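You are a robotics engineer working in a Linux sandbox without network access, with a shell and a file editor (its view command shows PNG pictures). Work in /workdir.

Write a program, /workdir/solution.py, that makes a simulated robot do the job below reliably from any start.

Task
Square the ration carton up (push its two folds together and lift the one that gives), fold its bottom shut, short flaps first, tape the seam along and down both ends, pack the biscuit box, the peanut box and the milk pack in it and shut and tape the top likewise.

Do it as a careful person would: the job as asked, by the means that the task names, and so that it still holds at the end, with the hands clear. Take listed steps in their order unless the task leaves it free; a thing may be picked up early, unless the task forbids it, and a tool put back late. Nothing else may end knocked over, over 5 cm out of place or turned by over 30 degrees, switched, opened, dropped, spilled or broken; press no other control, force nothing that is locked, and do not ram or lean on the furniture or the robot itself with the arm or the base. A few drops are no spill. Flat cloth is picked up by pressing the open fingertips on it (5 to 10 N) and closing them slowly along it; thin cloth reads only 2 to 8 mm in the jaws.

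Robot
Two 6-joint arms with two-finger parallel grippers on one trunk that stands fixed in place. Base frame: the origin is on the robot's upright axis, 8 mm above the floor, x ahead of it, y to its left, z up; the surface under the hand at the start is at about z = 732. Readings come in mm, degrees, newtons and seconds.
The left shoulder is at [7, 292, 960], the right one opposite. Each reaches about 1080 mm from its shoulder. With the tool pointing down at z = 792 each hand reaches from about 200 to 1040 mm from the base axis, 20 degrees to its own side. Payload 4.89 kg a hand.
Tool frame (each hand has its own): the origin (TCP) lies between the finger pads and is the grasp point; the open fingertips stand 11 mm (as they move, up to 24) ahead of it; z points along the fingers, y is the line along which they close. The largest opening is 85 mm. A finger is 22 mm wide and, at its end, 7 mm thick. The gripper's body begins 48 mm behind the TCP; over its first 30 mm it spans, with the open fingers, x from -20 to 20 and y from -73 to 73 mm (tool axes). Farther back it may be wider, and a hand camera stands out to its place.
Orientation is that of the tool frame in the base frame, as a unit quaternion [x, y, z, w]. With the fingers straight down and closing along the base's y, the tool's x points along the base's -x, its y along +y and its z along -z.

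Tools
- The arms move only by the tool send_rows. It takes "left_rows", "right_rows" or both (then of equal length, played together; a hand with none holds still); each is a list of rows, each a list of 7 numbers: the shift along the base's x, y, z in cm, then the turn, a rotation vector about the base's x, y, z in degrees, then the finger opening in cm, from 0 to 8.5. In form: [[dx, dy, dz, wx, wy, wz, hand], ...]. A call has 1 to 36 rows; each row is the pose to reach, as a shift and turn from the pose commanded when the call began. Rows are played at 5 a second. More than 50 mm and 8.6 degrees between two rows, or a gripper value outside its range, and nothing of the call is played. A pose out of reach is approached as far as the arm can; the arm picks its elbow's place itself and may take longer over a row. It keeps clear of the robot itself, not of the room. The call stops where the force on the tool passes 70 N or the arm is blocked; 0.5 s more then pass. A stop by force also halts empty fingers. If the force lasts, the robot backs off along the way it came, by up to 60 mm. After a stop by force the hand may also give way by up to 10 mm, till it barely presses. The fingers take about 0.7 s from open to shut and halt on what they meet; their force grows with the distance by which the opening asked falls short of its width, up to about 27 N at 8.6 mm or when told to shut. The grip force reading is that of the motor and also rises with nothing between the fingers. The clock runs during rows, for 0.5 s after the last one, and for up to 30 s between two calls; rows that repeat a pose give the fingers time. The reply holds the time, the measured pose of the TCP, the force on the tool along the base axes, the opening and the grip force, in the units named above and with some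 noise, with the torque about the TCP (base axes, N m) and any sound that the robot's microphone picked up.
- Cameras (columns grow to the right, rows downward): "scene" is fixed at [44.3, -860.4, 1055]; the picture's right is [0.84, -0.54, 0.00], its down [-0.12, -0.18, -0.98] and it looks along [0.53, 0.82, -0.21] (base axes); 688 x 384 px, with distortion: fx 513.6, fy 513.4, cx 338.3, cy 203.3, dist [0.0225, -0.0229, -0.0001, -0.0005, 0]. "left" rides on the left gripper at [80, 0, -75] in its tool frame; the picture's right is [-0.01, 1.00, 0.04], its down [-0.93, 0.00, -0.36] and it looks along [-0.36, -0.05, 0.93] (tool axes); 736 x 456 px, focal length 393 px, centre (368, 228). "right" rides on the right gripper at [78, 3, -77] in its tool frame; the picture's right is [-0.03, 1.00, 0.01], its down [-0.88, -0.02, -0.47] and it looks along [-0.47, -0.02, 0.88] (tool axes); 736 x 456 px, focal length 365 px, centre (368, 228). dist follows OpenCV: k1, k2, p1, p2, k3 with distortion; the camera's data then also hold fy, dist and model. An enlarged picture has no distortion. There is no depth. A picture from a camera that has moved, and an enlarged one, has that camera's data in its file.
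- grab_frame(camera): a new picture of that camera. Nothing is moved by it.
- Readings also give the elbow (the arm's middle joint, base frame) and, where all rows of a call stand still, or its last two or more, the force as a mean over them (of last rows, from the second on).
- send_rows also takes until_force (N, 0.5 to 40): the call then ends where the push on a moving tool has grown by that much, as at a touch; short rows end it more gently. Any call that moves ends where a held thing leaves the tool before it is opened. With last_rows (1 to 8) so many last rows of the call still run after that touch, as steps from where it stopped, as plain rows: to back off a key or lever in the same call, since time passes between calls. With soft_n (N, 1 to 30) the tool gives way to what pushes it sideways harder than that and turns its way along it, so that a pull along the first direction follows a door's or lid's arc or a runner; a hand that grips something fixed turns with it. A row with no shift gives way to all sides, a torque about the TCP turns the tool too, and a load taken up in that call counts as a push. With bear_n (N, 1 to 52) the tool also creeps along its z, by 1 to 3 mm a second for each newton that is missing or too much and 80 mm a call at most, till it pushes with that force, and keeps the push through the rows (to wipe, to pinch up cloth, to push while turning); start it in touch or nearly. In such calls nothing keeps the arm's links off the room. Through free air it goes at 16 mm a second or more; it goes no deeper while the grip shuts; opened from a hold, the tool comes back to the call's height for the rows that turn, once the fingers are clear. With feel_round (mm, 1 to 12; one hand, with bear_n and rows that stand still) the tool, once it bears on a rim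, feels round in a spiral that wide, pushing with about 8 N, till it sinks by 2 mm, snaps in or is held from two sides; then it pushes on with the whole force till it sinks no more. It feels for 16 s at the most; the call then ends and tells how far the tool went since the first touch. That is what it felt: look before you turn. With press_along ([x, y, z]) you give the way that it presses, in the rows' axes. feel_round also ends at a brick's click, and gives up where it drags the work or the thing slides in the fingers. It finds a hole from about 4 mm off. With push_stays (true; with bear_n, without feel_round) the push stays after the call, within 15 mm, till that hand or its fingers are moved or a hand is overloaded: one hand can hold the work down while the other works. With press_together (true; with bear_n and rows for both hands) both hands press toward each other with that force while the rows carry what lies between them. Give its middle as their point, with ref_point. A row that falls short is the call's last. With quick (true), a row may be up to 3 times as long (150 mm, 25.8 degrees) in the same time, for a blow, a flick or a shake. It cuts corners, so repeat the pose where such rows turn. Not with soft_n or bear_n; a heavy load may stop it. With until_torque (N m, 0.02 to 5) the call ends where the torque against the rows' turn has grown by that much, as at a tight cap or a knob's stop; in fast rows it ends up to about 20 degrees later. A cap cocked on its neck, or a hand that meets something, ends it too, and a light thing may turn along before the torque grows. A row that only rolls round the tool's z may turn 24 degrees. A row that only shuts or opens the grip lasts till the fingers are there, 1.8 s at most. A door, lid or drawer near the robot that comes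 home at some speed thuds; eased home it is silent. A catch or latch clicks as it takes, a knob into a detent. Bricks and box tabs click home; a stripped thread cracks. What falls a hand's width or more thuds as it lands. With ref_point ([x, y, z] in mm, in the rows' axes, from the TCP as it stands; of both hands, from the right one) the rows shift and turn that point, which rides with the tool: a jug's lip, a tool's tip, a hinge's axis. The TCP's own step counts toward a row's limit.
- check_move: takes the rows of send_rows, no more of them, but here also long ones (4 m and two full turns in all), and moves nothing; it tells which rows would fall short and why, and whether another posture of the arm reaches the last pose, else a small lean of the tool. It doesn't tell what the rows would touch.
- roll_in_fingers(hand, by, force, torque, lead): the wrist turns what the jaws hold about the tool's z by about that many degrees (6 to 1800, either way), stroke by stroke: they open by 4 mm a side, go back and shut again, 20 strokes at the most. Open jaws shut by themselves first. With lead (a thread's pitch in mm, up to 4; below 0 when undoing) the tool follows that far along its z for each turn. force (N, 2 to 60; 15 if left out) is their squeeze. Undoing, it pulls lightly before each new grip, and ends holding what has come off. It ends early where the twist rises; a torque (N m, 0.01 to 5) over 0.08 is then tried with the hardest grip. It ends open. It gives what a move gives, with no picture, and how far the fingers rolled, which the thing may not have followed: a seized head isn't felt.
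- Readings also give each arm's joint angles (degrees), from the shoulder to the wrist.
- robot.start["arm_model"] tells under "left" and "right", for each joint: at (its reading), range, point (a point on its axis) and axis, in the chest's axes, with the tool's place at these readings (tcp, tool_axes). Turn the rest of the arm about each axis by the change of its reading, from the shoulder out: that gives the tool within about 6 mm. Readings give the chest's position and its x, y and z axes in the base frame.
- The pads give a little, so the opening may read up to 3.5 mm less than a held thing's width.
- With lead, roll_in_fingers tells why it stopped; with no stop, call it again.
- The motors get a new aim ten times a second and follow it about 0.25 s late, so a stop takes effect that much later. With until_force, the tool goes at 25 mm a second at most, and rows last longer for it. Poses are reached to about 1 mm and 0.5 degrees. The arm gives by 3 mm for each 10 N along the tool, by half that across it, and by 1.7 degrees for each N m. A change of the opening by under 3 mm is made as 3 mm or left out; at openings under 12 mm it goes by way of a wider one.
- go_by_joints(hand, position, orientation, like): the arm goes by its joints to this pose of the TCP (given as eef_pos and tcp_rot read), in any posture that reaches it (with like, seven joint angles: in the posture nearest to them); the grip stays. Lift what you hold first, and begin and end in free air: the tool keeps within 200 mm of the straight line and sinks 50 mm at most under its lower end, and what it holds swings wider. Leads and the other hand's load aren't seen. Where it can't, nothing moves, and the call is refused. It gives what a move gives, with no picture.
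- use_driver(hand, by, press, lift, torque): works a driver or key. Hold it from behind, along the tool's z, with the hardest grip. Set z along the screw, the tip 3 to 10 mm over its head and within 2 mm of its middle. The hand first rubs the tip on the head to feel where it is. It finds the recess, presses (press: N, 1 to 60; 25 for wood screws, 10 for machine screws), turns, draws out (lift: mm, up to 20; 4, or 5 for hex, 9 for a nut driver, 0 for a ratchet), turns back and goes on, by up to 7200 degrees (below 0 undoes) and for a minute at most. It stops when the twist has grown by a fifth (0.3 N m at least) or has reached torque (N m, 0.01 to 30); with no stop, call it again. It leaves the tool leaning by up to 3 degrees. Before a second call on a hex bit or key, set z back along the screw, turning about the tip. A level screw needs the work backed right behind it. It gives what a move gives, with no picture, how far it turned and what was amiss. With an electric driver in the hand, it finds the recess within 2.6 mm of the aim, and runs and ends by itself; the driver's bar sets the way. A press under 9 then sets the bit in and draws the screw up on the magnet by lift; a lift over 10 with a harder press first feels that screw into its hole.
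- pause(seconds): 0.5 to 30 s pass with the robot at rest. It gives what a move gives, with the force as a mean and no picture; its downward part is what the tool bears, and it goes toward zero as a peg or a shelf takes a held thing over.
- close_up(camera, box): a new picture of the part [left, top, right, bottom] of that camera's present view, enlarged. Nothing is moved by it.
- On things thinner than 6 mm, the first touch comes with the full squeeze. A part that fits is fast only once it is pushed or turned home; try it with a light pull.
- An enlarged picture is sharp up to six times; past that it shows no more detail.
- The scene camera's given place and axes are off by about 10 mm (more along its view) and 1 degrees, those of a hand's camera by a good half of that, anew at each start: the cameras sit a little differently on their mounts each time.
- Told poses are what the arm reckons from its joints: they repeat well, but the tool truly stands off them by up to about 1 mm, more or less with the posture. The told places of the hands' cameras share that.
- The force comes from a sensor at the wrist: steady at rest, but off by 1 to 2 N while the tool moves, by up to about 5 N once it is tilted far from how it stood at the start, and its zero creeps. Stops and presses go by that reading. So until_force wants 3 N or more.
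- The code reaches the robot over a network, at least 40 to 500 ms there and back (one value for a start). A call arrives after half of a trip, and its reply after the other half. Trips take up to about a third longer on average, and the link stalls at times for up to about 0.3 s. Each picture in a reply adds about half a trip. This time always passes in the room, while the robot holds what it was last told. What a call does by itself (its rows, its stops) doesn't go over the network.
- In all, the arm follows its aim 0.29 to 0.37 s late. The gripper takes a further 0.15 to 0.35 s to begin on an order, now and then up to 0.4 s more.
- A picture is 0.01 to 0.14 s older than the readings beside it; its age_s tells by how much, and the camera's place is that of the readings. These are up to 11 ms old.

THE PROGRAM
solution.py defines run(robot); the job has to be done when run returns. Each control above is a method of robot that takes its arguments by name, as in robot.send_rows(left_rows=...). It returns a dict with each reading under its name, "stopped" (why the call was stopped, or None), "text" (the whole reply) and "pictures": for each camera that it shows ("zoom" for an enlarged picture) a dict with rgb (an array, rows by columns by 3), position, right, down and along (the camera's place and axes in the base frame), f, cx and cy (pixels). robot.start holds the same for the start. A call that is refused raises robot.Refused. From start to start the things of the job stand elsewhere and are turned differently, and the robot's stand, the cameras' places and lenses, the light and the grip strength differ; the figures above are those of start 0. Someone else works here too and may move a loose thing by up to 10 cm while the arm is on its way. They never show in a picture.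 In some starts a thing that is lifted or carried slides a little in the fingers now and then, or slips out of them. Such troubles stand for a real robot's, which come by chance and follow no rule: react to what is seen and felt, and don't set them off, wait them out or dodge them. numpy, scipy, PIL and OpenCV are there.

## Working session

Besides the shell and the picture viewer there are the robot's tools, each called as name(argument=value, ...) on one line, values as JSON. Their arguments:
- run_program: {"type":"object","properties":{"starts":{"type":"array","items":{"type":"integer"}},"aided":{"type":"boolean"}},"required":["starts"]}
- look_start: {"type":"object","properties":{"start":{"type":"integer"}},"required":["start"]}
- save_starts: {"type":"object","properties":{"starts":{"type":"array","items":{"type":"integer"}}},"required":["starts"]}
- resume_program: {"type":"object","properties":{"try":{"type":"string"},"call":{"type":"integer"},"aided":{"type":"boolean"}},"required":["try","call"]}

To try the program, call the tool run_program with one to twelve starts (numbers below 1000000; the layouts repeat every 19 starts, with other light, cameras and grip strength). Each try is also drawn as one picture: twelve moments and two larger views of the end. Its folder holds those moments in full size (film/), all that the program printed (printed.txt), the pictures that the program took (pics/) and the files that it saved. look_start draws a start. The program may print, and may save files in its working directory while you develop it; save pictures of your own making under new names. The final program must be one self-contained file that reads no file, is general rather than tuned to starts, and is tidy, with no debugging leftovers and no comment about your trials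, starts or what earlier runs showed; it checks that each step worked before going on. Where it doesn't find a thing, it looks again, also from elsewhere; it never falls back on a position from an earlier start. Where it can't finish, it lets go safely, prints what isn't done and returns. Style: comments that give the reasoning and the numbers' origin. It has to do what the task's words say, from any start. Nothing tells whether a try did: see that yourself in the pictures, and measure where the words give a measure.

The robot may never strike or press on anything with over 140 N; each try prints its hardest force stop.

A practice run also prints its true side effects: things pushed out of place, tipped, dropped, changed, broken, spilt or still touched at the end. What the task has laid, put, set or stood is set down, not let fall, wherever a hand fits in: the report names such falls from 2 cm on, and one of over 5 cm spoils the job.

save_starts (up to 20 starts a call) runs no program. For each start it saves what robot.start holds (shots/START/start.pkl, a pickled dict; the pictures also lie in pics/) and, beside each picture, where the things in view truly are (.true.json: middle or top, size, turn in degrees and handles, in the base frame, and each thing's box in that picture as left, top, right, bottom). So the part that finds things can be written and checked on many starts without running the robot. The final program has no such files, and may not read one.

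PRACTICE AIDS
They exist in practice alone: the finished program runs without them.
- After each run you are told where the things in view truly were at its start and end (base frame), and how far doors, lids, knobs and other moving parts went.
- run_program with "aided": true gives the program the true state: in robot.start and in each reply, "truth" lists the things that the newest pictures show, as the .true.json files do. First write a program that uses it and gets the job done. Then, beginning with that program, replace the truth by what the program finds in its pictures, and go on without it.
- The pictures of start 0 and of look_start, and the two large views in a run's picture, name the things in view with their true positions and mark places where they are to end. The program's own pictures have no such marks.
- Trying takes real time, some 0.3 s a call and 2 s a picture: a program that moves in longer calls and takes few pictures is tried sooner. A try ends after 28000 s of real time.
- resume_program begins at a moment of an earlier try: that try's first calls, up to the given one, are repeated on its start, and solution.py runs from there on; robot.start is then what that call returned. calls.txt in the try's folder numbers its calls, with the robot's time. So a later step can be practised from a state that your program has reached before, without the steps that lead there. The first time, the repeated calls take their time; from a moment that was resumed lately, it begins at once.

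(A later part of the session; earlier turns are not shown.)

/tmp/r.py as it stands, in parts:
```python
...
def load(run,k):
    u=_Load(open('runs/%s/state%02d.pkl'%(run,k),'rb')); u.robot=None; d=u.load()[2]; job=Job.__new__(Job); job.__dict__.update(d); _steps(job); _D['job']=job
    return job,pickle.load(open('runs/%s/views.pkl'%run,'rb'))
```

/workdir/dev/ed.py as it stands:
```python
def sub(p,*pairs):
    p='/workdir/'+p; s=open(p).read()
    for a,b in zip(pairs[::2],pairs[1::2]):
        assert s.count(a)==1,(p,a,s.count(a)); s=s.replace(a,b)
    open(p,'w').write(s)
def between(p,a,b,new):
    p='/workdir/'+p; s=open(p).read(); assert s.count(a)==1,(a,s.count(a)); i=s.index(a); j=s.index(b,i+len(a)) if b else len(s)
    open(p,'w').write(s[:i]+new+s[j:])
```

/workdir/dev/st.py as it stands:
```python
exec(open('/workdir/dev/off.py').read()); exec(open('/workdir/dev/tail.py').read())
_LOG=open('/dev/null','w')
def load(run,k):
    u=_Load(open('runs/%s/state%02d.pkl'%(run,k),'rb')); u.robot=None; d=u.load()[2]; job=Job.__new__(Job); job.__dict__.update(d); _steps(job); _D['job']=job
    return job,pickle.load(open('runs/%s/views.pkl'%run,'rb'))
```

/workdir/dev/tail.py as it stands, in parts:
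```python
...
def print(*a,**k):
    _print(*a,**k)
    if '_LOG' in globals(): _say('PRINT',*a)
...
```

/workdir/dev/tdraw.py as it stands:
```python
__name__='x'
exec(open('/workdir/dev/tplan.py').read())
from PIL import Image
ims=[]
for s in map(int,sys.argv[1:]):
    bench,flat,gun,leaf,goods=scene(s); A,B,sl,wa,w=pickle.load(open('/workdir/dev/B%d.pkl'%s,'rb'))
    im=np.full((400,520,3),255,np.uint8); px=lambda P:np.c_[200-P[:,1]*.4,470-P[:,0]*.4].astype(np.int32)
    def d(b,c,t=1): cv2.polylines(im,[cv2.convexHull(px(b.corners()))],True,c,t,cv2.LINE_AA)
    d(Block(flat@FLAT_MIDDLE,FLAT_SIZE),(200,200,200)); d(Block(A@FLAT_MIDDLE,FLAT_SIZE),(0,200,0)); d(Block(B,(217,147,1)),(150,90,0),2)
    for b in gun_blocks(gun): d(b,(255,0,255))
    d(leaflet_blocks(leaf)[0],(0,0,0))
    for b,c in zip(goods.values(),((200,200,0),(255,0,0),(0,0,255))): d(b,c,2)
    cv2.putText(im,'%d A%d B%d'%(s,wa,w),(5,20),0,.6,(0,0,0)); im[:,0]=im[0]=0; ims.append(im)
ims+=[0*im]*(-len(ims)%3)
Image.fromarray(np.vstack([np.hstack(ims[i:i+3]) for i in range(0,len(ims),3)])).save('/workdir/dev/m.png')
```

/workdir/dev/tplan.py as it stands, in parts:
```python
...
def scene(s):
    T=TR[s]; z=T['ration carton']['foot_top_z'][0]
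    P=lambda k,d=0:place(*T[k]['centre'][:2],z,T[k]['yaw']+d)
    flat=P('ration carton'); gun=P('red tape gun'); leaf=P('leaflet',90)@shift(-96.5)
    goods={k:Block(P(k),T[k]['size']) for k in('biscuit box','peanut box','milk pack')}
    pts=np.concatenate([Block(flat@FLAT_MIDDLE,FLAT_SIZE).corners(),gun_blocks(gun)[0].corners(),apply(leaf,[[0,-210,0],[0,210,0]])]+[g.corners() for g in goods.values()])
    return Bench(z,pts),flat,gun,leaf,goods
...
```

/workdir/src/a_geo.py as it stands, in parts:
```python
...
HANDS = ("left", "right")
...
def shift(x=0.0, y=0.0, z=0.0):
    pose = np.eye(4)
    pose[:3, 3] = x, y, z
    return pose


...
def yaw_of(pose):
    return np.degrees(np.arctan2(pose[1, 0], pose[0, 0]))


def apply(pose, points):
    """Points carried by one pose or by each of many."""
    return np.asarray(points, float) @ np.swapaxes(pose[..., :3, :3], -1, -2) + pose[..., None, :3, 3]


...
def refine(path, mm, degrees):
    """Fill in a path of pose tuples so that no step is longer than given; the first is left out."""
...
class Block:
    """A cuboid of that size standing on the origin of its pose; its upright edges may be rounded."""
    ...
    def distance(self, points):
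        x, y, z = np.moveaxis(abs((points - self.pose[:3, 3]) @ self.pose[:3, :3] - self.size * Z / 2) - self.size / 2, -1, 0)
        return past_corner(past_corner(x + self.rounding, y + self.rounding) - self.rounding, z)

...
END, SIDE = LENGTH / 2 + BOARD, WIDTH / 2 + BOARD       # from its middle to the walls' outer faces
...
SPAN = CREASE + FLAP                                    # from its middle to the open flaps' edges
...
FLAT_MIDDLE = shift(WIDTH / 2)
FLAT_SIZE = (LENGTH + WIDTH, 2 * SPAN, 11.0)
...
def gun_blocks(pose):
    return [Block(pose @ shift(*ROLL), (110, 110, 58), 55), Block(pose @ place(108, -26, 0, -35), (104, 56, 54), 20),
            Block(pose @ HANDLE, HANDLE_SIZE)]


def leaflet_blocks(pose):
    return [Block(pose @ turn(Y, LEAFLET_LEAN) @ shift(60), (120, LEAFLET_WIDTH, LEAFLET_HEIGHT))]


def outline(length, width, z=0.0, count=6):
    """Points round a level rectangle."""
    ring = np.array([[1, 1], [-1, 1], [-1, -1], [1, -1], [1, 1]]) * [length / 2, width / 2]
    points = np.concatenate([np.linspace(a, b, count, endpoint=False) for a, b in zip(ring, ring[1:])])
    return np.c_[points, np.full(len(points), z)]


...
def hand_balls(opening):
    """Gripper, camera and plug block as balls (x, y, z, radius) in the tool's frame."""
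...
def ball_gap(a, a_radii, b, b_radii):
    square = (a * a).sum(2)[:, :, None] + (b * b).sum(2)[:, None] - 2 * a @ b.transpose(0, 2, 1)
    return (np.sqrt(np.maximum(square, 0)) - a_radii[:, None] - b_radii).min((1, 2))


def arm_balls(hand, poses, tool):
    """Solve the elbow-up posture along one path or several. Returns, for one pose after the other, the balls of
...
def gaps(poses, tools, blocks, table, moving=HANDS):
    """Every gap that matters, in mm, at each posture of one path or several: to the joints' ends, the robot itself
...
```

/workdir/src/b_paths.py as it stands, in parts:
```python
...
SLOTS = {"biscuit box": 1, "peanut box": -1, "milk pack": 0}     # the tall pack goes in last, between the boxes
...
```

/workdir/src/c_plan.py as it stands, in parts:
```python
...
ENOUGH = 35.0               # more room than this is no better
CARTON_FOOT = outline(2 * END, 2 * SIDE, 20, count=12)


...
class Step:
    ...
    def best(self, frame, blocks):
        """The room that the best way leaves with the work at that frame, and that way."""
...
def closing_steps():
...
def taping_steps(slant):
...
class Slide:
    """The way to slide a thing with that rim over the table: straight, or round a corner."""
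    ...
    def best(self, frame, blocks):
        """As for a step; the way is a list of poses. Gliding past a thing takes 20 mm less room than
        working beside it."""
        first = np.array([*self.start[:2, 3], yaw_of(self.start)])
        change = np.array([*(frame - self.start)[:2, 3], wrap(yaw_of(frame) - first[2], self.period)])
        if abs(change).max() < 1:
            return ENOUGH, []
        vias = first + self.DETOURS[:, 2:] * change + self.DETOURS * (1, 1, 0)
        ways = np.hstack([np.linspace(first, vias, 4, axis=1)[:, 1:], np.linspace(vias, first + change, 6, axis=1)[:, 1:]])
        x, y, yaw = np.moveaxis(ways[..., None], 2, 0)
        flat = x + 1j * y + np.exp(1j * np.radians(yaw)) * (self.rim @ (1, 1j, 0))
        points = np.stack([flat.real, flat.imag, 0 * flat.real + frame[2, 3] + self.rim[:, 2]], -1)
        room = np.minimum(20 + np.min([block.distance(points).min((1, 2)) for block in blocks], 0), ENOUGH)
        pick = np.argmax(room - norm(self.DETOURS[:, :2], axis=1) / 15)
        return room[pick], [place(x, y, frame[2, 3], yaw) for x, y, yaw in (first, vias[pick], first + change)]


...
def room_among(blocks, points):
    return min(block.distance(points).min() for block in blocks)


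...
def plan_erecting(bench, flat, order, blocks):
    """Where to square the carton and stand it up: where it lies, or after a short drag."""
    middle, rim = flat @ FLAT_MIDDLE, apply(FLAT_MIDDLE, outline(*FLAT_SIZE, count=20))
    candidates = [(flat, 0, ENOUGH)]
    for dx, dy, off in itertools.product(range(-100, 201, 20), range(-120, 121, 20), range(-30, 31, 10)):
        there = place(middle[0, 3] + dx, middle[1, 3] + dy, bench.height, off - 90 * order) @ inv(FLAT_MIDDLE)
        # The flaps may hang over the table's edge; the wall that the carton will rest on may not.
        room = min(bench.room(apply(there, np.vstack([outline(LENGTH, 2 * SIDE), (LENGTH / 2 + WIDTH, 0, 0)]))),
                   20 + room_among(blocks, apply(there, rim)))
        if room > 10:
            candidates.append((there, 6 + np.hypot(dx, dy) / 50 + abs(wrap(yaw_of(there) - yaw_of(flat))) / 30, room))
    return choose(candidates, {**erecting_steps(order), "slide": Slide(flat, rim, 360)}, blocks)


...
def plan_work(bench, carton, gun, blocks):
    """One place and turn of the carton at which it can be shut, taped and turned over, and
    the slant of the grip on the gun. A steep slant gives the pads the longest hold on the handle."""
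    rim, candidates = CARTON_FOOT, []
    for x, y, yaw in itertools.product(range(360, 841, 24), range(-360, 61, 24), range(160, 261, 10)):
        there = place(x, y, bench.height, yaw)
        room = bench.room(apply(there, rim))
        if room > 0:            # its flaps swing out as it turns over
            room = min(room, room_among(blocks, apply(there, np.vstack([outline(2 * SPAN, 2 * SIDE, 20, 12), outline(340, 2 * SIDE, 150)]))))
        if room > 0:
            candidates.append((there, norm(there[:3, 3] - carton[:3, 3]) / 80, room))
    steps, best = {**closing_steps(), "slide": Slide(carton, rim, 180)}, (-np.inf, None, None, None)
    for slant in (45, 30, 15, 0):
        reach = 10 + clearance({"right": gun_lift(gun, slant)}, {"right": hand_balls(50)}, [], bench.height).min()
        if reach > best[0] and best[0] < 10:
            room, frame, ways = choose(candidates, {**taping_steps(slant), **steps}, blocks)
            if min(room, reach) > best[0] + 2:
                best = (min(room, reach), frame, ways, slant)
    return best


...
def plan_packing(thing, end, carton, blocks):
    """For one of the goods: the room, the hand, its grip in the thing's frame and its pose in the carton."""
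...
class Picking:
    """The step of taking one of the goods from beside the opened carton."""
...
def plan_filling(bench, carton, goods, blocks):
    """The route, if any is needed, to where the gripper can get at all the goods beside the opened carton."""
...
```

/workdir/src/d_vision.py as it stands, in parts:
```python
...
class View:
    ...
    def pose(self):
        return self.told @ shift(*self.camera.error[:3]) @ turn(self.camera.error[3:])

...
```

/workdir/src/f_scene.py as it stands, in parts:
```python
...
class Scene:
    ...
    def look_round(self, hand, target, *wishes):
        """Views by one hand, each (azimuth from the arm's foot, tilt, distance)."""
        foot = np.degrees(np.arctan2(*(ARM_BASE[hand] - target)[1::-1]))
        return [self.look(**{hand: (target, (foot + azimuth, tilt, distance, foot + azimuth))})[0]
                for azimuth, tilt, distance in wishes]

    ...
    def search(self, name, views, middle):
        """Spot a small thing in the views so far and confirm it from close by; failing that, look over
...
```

```bash
cd /workdir && cat > /tmp/e.py <<'EOF'
exec(open('/workdir/dev/ed.py').read())
sub('src/c_plan.py','''CARTON_FOOT = outline(2 * END, 2 * SIDE, 20, count=12)
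''','''

def footprint(length, width, z, count=12):
    """An outline with enough points inside it that none of the goods fits between them."""
    return np.vstack([outline(part * length, part * width, z, int(count * part ** 2) + 1) for part in (1, 0.7, 0.4, 0.1)])


CARTON_FOOT = footprint(2 * END, 2 * SIDE, 16)
''','''        ways = np.hstack([np.linspace(first, vias, 4, axis=1)[:, 1:], np.linspace(vias, first + change, 6, axis=1)[:, 1:]])''',
'''        ways = np.hstack([np.linspace(first, vias, 6, axis=1)[:, 1:], np.linspace(vias, first + change, 8, axis=1)[:, 1:]])''',
'''        room = np.minimum(20 + np.min([block.distance(points).min((1, 2)) for block in blocks], 0), ENOUGH)''',
'''        room = np.minimum(4 * np.min([block.distance(points).min((1, 2)) for block in blocks], 0), ENOUGH)''',
'''Gliding past a thing takes 20 mm less room than
        working beside it.''','''Gliding past a thing takes a quarter of the room
        that working beside it does.''',
'''apply(FLAT_MIDDLE, outline(*FLAT_SIZE, count=20))''','''apply(FLAT_MIDDLE, footprint(*FLAT_SIZE, count=20))''',
'''20 + room_among(blocks, apply(there, rim)))''','''4 * room_among(blocks, apply(there, rim)))''',
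'''[outline(2 * SPAN, 2 * SIDE, 20, 12), outline''','''[footprint(2 * SPAN, 2 * SIDE, 16), outline''')
EOF
python3 /tmp/e.py; cat > dev/tB.py <<'EOF'
__name__='x'
exec(open('/workdir/dev/tplan.py').read())
f=lambda F:'(%d,%d,%d)'%(F[0,3],F[1,3],yaw_of(F))
_choose=choose; last=[]
def choose(*a): r=_choose(*a); last.append(r); return r
for s in map(int,sys.argv[1:]):
    t=time.time(); bench,flat,gun,leaf,goods=scene(s); blocks=gun_blocks(gun)+leaflet_blocks(leaf)+list(goods.values())
    wa,A,ways=plan_erecting(bench,flat,1,blocks); t1=time.time()
    w,B,ways,sl=plan_work(bench,A,gun,blocks); t2=time.time()
    st={**closing_steps(),**taping_steps(sl),'slide':Slide(A,CARTON_FOOT,180)}
    plan_filling(bench,B,[(goods[n],SLOTS[n]) for n in goods],blocks); wc,C,_=last[-1]
    pickle.dump((A,B,sl,wa,w,C,wc),open('/workdir/dev/B%d.pkl'%s,'wb'))
    print(s,'A %.0f B %.0f'%(wa,w),f(B),sl,{k:round(r) for k,v in st.items() if (r:=v.best(B,blocks)[0])<16},'C %.0f'%wc,f(C),[round(Picking(goods[n],SLOTS[n]).best(C,blocks)[0]) for n in goods],'%.0f %.0f %.0f s'%(t1-t,t2-t1,time.time()-t2),flush=True)
EOF
sed -i 's/A,B,sl,wa,w=pickle/A,B,sl,wa,w,C,wc=pickle/; s/^    for b in gun_blocks(gun)/    d(Block(C,(217,260,1)),(0,160,160))\n    for b in gun_blocks(gun)/; s/A%d B%d.%(s,wa,w)/A%d B%d C%d'"'"'%(s,wa,w,wc)/' dev/tdraw.py
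cat > dev/all.sh <<'EOF'
export OMP_NUM_THREADS=1; cd /workdir
(python3 $1 0 2 4 6 8 12 14 16 18 > /tmp/a.txt 2>&1 & python3 $1 1 3 5 7 9 11 13 15 17 > /tmp/b.txt 2>&1; wait); sort -n /tmp/a.txt /tmp/b.txt
EOF
bash dev/all.sh dev/tB.py
```

```text
0 A 30 B 12 (456,-72,-130) 45 {'over': 12, 'tape start': 14} C 34 (456,-192,-130) [35, 35, 35] 2 12 0 s
1 A 16 B 15 (696,-168,170) 45 {'over': 15} C 12 (696,-248,170) [12, 35, 35] 1 5 0 s
2 A 19 B 21 (672,-120,170) 45 {} C 31 (672,-120,170) [35, 35, 31] 1 12 0 s
3 A 21 B 16 (528,-240,-149) 30 {} C 31 (528,-240,-149) [35, 31, 35] 2 26 0 s
4 A 17 B 25 (672,-144,170) 45 {} C 35 (752,-184,170) [35, 35, 35] 1 11 0 s
5 A 30 B 10 (720,-96,160) 45 {'over': 10} C -1 (720,-176,160) [-1, 1, 35] 2 29 0 s
6 A 18 B 7 (720,-168,170) 45 {'short': 9} C -12 (720,-168,170) [-7, -12, 30] 1 42 0 s
7 A 35 B 7 (624,-168,160) 45 {'over': 7, 'long': 10} C 31 (664,-248,160) [35, 31, 35] 1 47 0 s
8 A 32 B 3 (504,-288,-149) 45 {'over': 3, 'short': 4, 'tape start': 6} C 34 (504,-288,-149) [35, 35, 35] 1 36 0 s
9 A 32 B 12 (672,-168,170) 30 {'tape end': 12} C 6 (672,-168,170) [6, 35, 30] 1 25 0 s
11 A 20 B 25 (504,-96,160) 45 {} C 34 (544,-136,160) [35, 34, 35] 1 6 0 s
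12 A 23 B 6 (480,-120,-160) 0 {'over': 6, 'tape start': 13} C 33 (480,-200,-160) [33, 35, 35] 1 37 0 s
13 A 33 B 34 (528,-48,170) 45 {} C 30 (528,-48,170) [35, 35, 30] 1 4 0 s
14 A 35 B 13 (504,-96,160) 45 {'over': 13, 'tape start': 14} C 34 (544,-136,160) [35, 35, 35] 1 11 0 s
15 A 35 B 20 (648,-168,160) 45 {} C 32 (648,-168,160) [35, 32, 35] 0 5 0 s
16 A 35 B 21 (504,-96,160) 45 {} C 34 (544,-136,160) [35, 35, 35] 1 10 0 s
17 A 34 B 11 (408,-120,-120) 30 {'over': 11, 'tape start': 12} C 34 (408,-160,-120) [35, 35, 35] 2 27 0 s
18 A 35 B 31 (648,-144,160) 45 {} C 25 (648,-224,160) [35, 25, 25] 1 8 0 s
```

```bash
cd /workdir && python3 dev/tdraw.py 1 5 6 7 8 9; cat > dev/t13.py <<'EOF'
__name__='x'
exec(open('/workdir/dev/tplan.py').read())
N=['stretch','fold','swing','roll','pitch','body','self','table']
for s in map(int,sys.argv[1:]):
    bench,flat,gun,leaf,goods=scene(s); A,B,sl,wa,w,C,wc=pickle.load(open('/workdir/dev/B%d.pkl'%s,'rb'))
    blocks=gun_blocks(gun)+leaflet_blocks(leaf)+list(goods.values()); names=['g1','g2','g3','leaf','bis','pea','milk']
    st={**closing_steps(),**taping_steps(sl)}
    for k,v in st.items():
        r,o=v.best(B,blocks)
        if r<14:
            P=B@v.paths[v.options.index(o)]; G=gaps({h:P[:,i] for i,h in enumerate(HANDS)},v.tools,blocks,B[2,3]).min(1)
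            print(s,k,o,{n:round(g) for n,g in zip([h[0]+'.'+n for h in HANDS for n in N+names]+['arms'],G) if g<18})
    for n,g in goods.items():
        bl=[b if b is not g else blocks[0] for b in blocks]+[Block(C,(2*END,2*SIDE+112,170))]
        r,h,grip,pl=plan_packing(g,SLOTS[n],C,bl)
        if r<14:
            T=g.pose@grip; G=gaps({h:np.array([T,shift(z=60)@T,shift(z=130)@T,shift(z=215)@C@pl])},{h:hand_balls(np.median(g.size)+8)},bl,B[2,3]).min(1)
            print(s,n,h,{n:round(x) for n,x in zip(N+names+['carton'],G) if x<18})
EOF
python3 dev/t13.py 5 6 7 8 9 12
```

```text
5 over (-1, 24, 45) {'l.stretch': 17, 'l.bis': 10, 'l.milk': 12}
5 biscuit box right {'stretch': -1, 'pea': 6}
5 peanut box left {'stretch': 1, 'bis': 4}
6 short (1, 28, 2) {'r.stretch': 9, 'arms': 16}
6 biscuit box left {'stretch': -7}
6 peanut box left {'stretch': 16, 'carton': -12}
7 over (1, 12, 33) {'l.stretch': 14, 'l.milk': 7}
7 long (24,) {'l.milk': 10}
8 over (1, -12, 33) {'r.roll': 3, 'r.leaf': 17}
8 short (0, -10, 15) {'l.stretch': 4, 'arms': 15}
8 tape start (80, 0, 28, 81) {'r.leaf': 6, 'arms': 8}
9 tape end (-40, 35, 44.0) {'r.fold': 12}
9 biscuit box right {'stretch': 8, 'roll': 6}
12 over (1, 0, 45) {'l.body': 6, 'l.bis': 10, 'l.milk': 7, 'r.leaf': 12}
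12 tape start (80, -20, 28, 81) {'r.swing': 13, 'arms': 17}
```

View /workdir/dev/m.png

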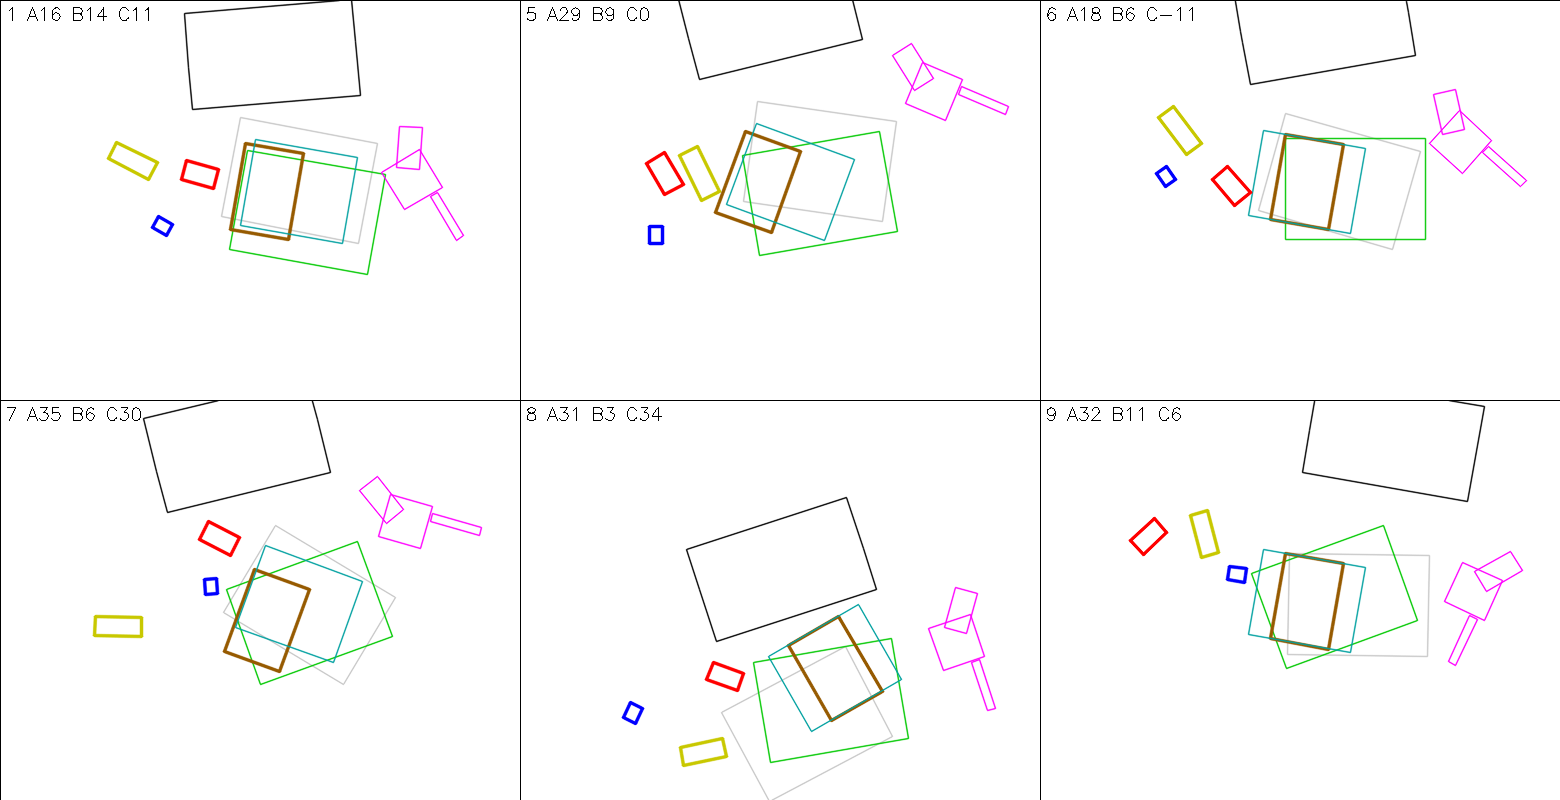

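```bash
cd /workdir && cat > dev/t14.py <<'EOF'
exec(open('/workdir/dev/st.py').read())
N=['stretch','fold','swing','roll','pitch','body','self']
def show(h,P):
    b,r,sp=arm_balls(h,np.array([P]),hand_balls(0)); print(h,np.round(P[:3,3]),'z',np.round(P[:3,2],2),'x',np.round(P[:3,0],2),{n:round(float(s[0])) for n,s in zip(N,sp)},'elbow',np.round(b[0,7]),'cuff',np.round(b[0,18]),'wrist',np.round(b[0,25]),
      'fore-tool %.0f'%ball_gap(b[:,10:19],r[10:19],b[:,27:],r[27:])[0],'upper-wrist %.0f'%ball_gap(b[:,:8],r[:8],b[:,19:27],r[19:27])[0])
job,D=load('036_start9',6)
for v in D['views']:
    if v['n'] in(294,):
        for h in HANDS: show(h,v['poses'][h])
job,D=load('037_start7',13); h,s=job.hands,job.scene
print([l for l in open('runs/037_start7/log.txt') if 343<=int(l.split()[0])<=350 and 'spot' in l])
v=[v for v in D['views'] if v['n']<350][-1]; print(v['n'],v['tag'])
h.aim=dict(v['poses'])
l=[l for l in open('runs/037_start7/log.txt') if int(l.split()[0])<=350 and 'spot' in l][-1]; T=np.array(re.search(r'\((.*)\)',l)[1].split(),float)[:3]+30*Z
def mv(who,path,**k):
    st=refine([[h.aim[x] for x in who]]+path,44,42/5)
    for i in(12,13,14): show('right',st[i][1])
    raise SystemExit
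h.move=mv
s.look_round('right',T,(-50,38,300))
EOF
python3 dev/t14.py; grep -E '^29[35] ' runs/036_start9/log.txt | cut -c1-130; python3 -c "
import pickle; d=pickle.load(open('/workdir/shots/0/start.pkl','rb'))
for h in('left','right'): print([j['range'] for j in d['arm_model'][h]['joints']])"; grep -h 'held gun' runs/03[67]*/log.txt | sed 's/.*gun//' | tr -d '[]' | tr '\n' ';'
```

```text
left [ 419.  330. 1114.] z [-0.  0. -1.] x [-1. -0. -0.] {'stretch': 335, 'fold': 313, 'swing': 215, 'roll': 495, 'pitch': 457, 'body': 105, 'self': 261} elbow [ -69.  265. 1359.] cuff [ 304.  443. 1356.] wrist [ 419.  329. 1356.] fore-tool 97 upper-wrist 268
right [ 284. -406. 1073.] z [ 0.29 -0.19 -0.94] x [-0.89 -0.42 -0.19] {'stretch': 495, 'fold': 153, 'swing': 215, 'roll': 344, 'pitch': 469, 'body': 79, 'self': 128} elbow [-176.  -97. 1158.] cuff [  65. -415. 1265.] wrist [ 213. -361. 1300.] fore-tool 97 upper-wrist 172
['343 # spot find/locate/find_again (581.1 -156.2 734.8 0.0) 0.00\n', '343 # spot find/locate/find_again (581.1 -156.2 734.8 0.0) 0.00\n', '347 # spot search/find_again/pack (286.7 -530.6 734.8 0.0) 0.08\n']
349 locate/search/find_again
right [ 314. -515. 1057.] z [ 0.1  -0.17 -0.98] x [-0.69  0.7  -0.19] {'stretch': 471, 'fold': 177, 'swing': 208, 'roll': 510, 'pitch': 485, 'body': 20, 'self': 151} elbow [ -37. -109. 1265.] cuff [ 130. -486. 1275.] wrist [ 290. -473. 1294.] fore-tool 95 upper-wrist 190
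right [ 302. -498. 1048.] z [ 0.1  -0.21 -0.97] x [-0.59  0.78 -0.22] {'stretch': 488, 'fold': 160, 'swing': 203, 'roll': 492, 'pitch': 486, 'body': 20, 'self': 131} elbow [ -65. -100. 1245.] cuff [ 119. -469. 1262.] wrist [ 278. -448. 1284.] fore-tool 93 upper-wrist 178
right [ 290. -481. 1039.] z [ 0.09 -0.24 -0.97] x [-0.47  0.84 -0.25] {'stretch': 504, 'fold': 144, 'swing': 196, 'roll': 460, 'pitch': 486, 'body': 35, 'self': 115} elbow [ -98.  -98. 1227.] cuff [ 110. -455. 1250.] wrist [ 267. -423. 1273.] fore-tool 91 upper-wrist 165
293 t623 T/search L(-0.3 0.0 0.7) R(0.4 0.7 -1.3) w 0.0 0.0  ["right hand out of reach, approached as far as the arm can: row 17 (
295 t624 T/let_go L(0.0 -0.1 1.0) R(0.6 0.6 -1.2) w 0.0 0.0  ["right hand out of reach, approached as far as the arm can: row 1 (r
 -0.8 -2.5 -4.7 0.46; -1.  -2.8 -3.7 0.50; -2.3 -2.7  3.8 0.50; -3.  -2.3  1.7 0.46; -2.8 -2.2  2.7 0.46; -3.  -2.4  0.2 0.46; -2.9 -2.   0.9 0.55; -2.6 -2.1  0.3 0.60; -2.9 -1.8  0.8 0.56; -3.2 -2.1 -0.2 0.53;  1.8 -0.7 -1.4 0.54; -0.9 -1.6  6.7 0.55; -0.7 -1.1  5.9 0.52; -0.5 -0.1  6.4 0.53; -0.5 -0.5  6.7 0.56; -0.6 -0.2  7.  0.56; -0.  -0.4  6.8 0.54; -1.7 -0.9  8.1 0.59; -1.1 -0.9  8.9 0.60;  2.1 -1.8  0.7 0.57; -1.6 -0.4  8.7 0.57; -0.7 -1.1  0.2 0.47; -0.3 -1.2  2.4 0.47; -0.3 -1.2  2.7 0.49; -1.  -1.6  1.7 0.51;  0.2 -1.3 -1.8 0.52;  1.1 -1.2  0.7 0.49; -0.6 -1.5 -0.4 0.55; -0.4 -1.  -0.9 0.52;  0.  -0.8 -2.  0.52; -0.8 -1.5  0.2 0.57;  0.  -0.2  0.4 0.50; -1.5 -2.   0.6 0.55; -0.5 -1.1  3.8 0.63;   1.9  -1.3 -10.6 0.62;  0.6 -2.1  8.1 0.45;  0.7 -2.1  1.4 0.39; -0.6 -0.6  5.5 0.56;Traceback (most recent call last):
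  File "<string>", line 3, in <module>
    for h in('left','right'): print([j['range'] for j in d['arm_model'][h]['joints']])
                                                         ~~~~~~~~~~~~~~~~~^^^^^^^^^^
KeyError: 'joints'
```

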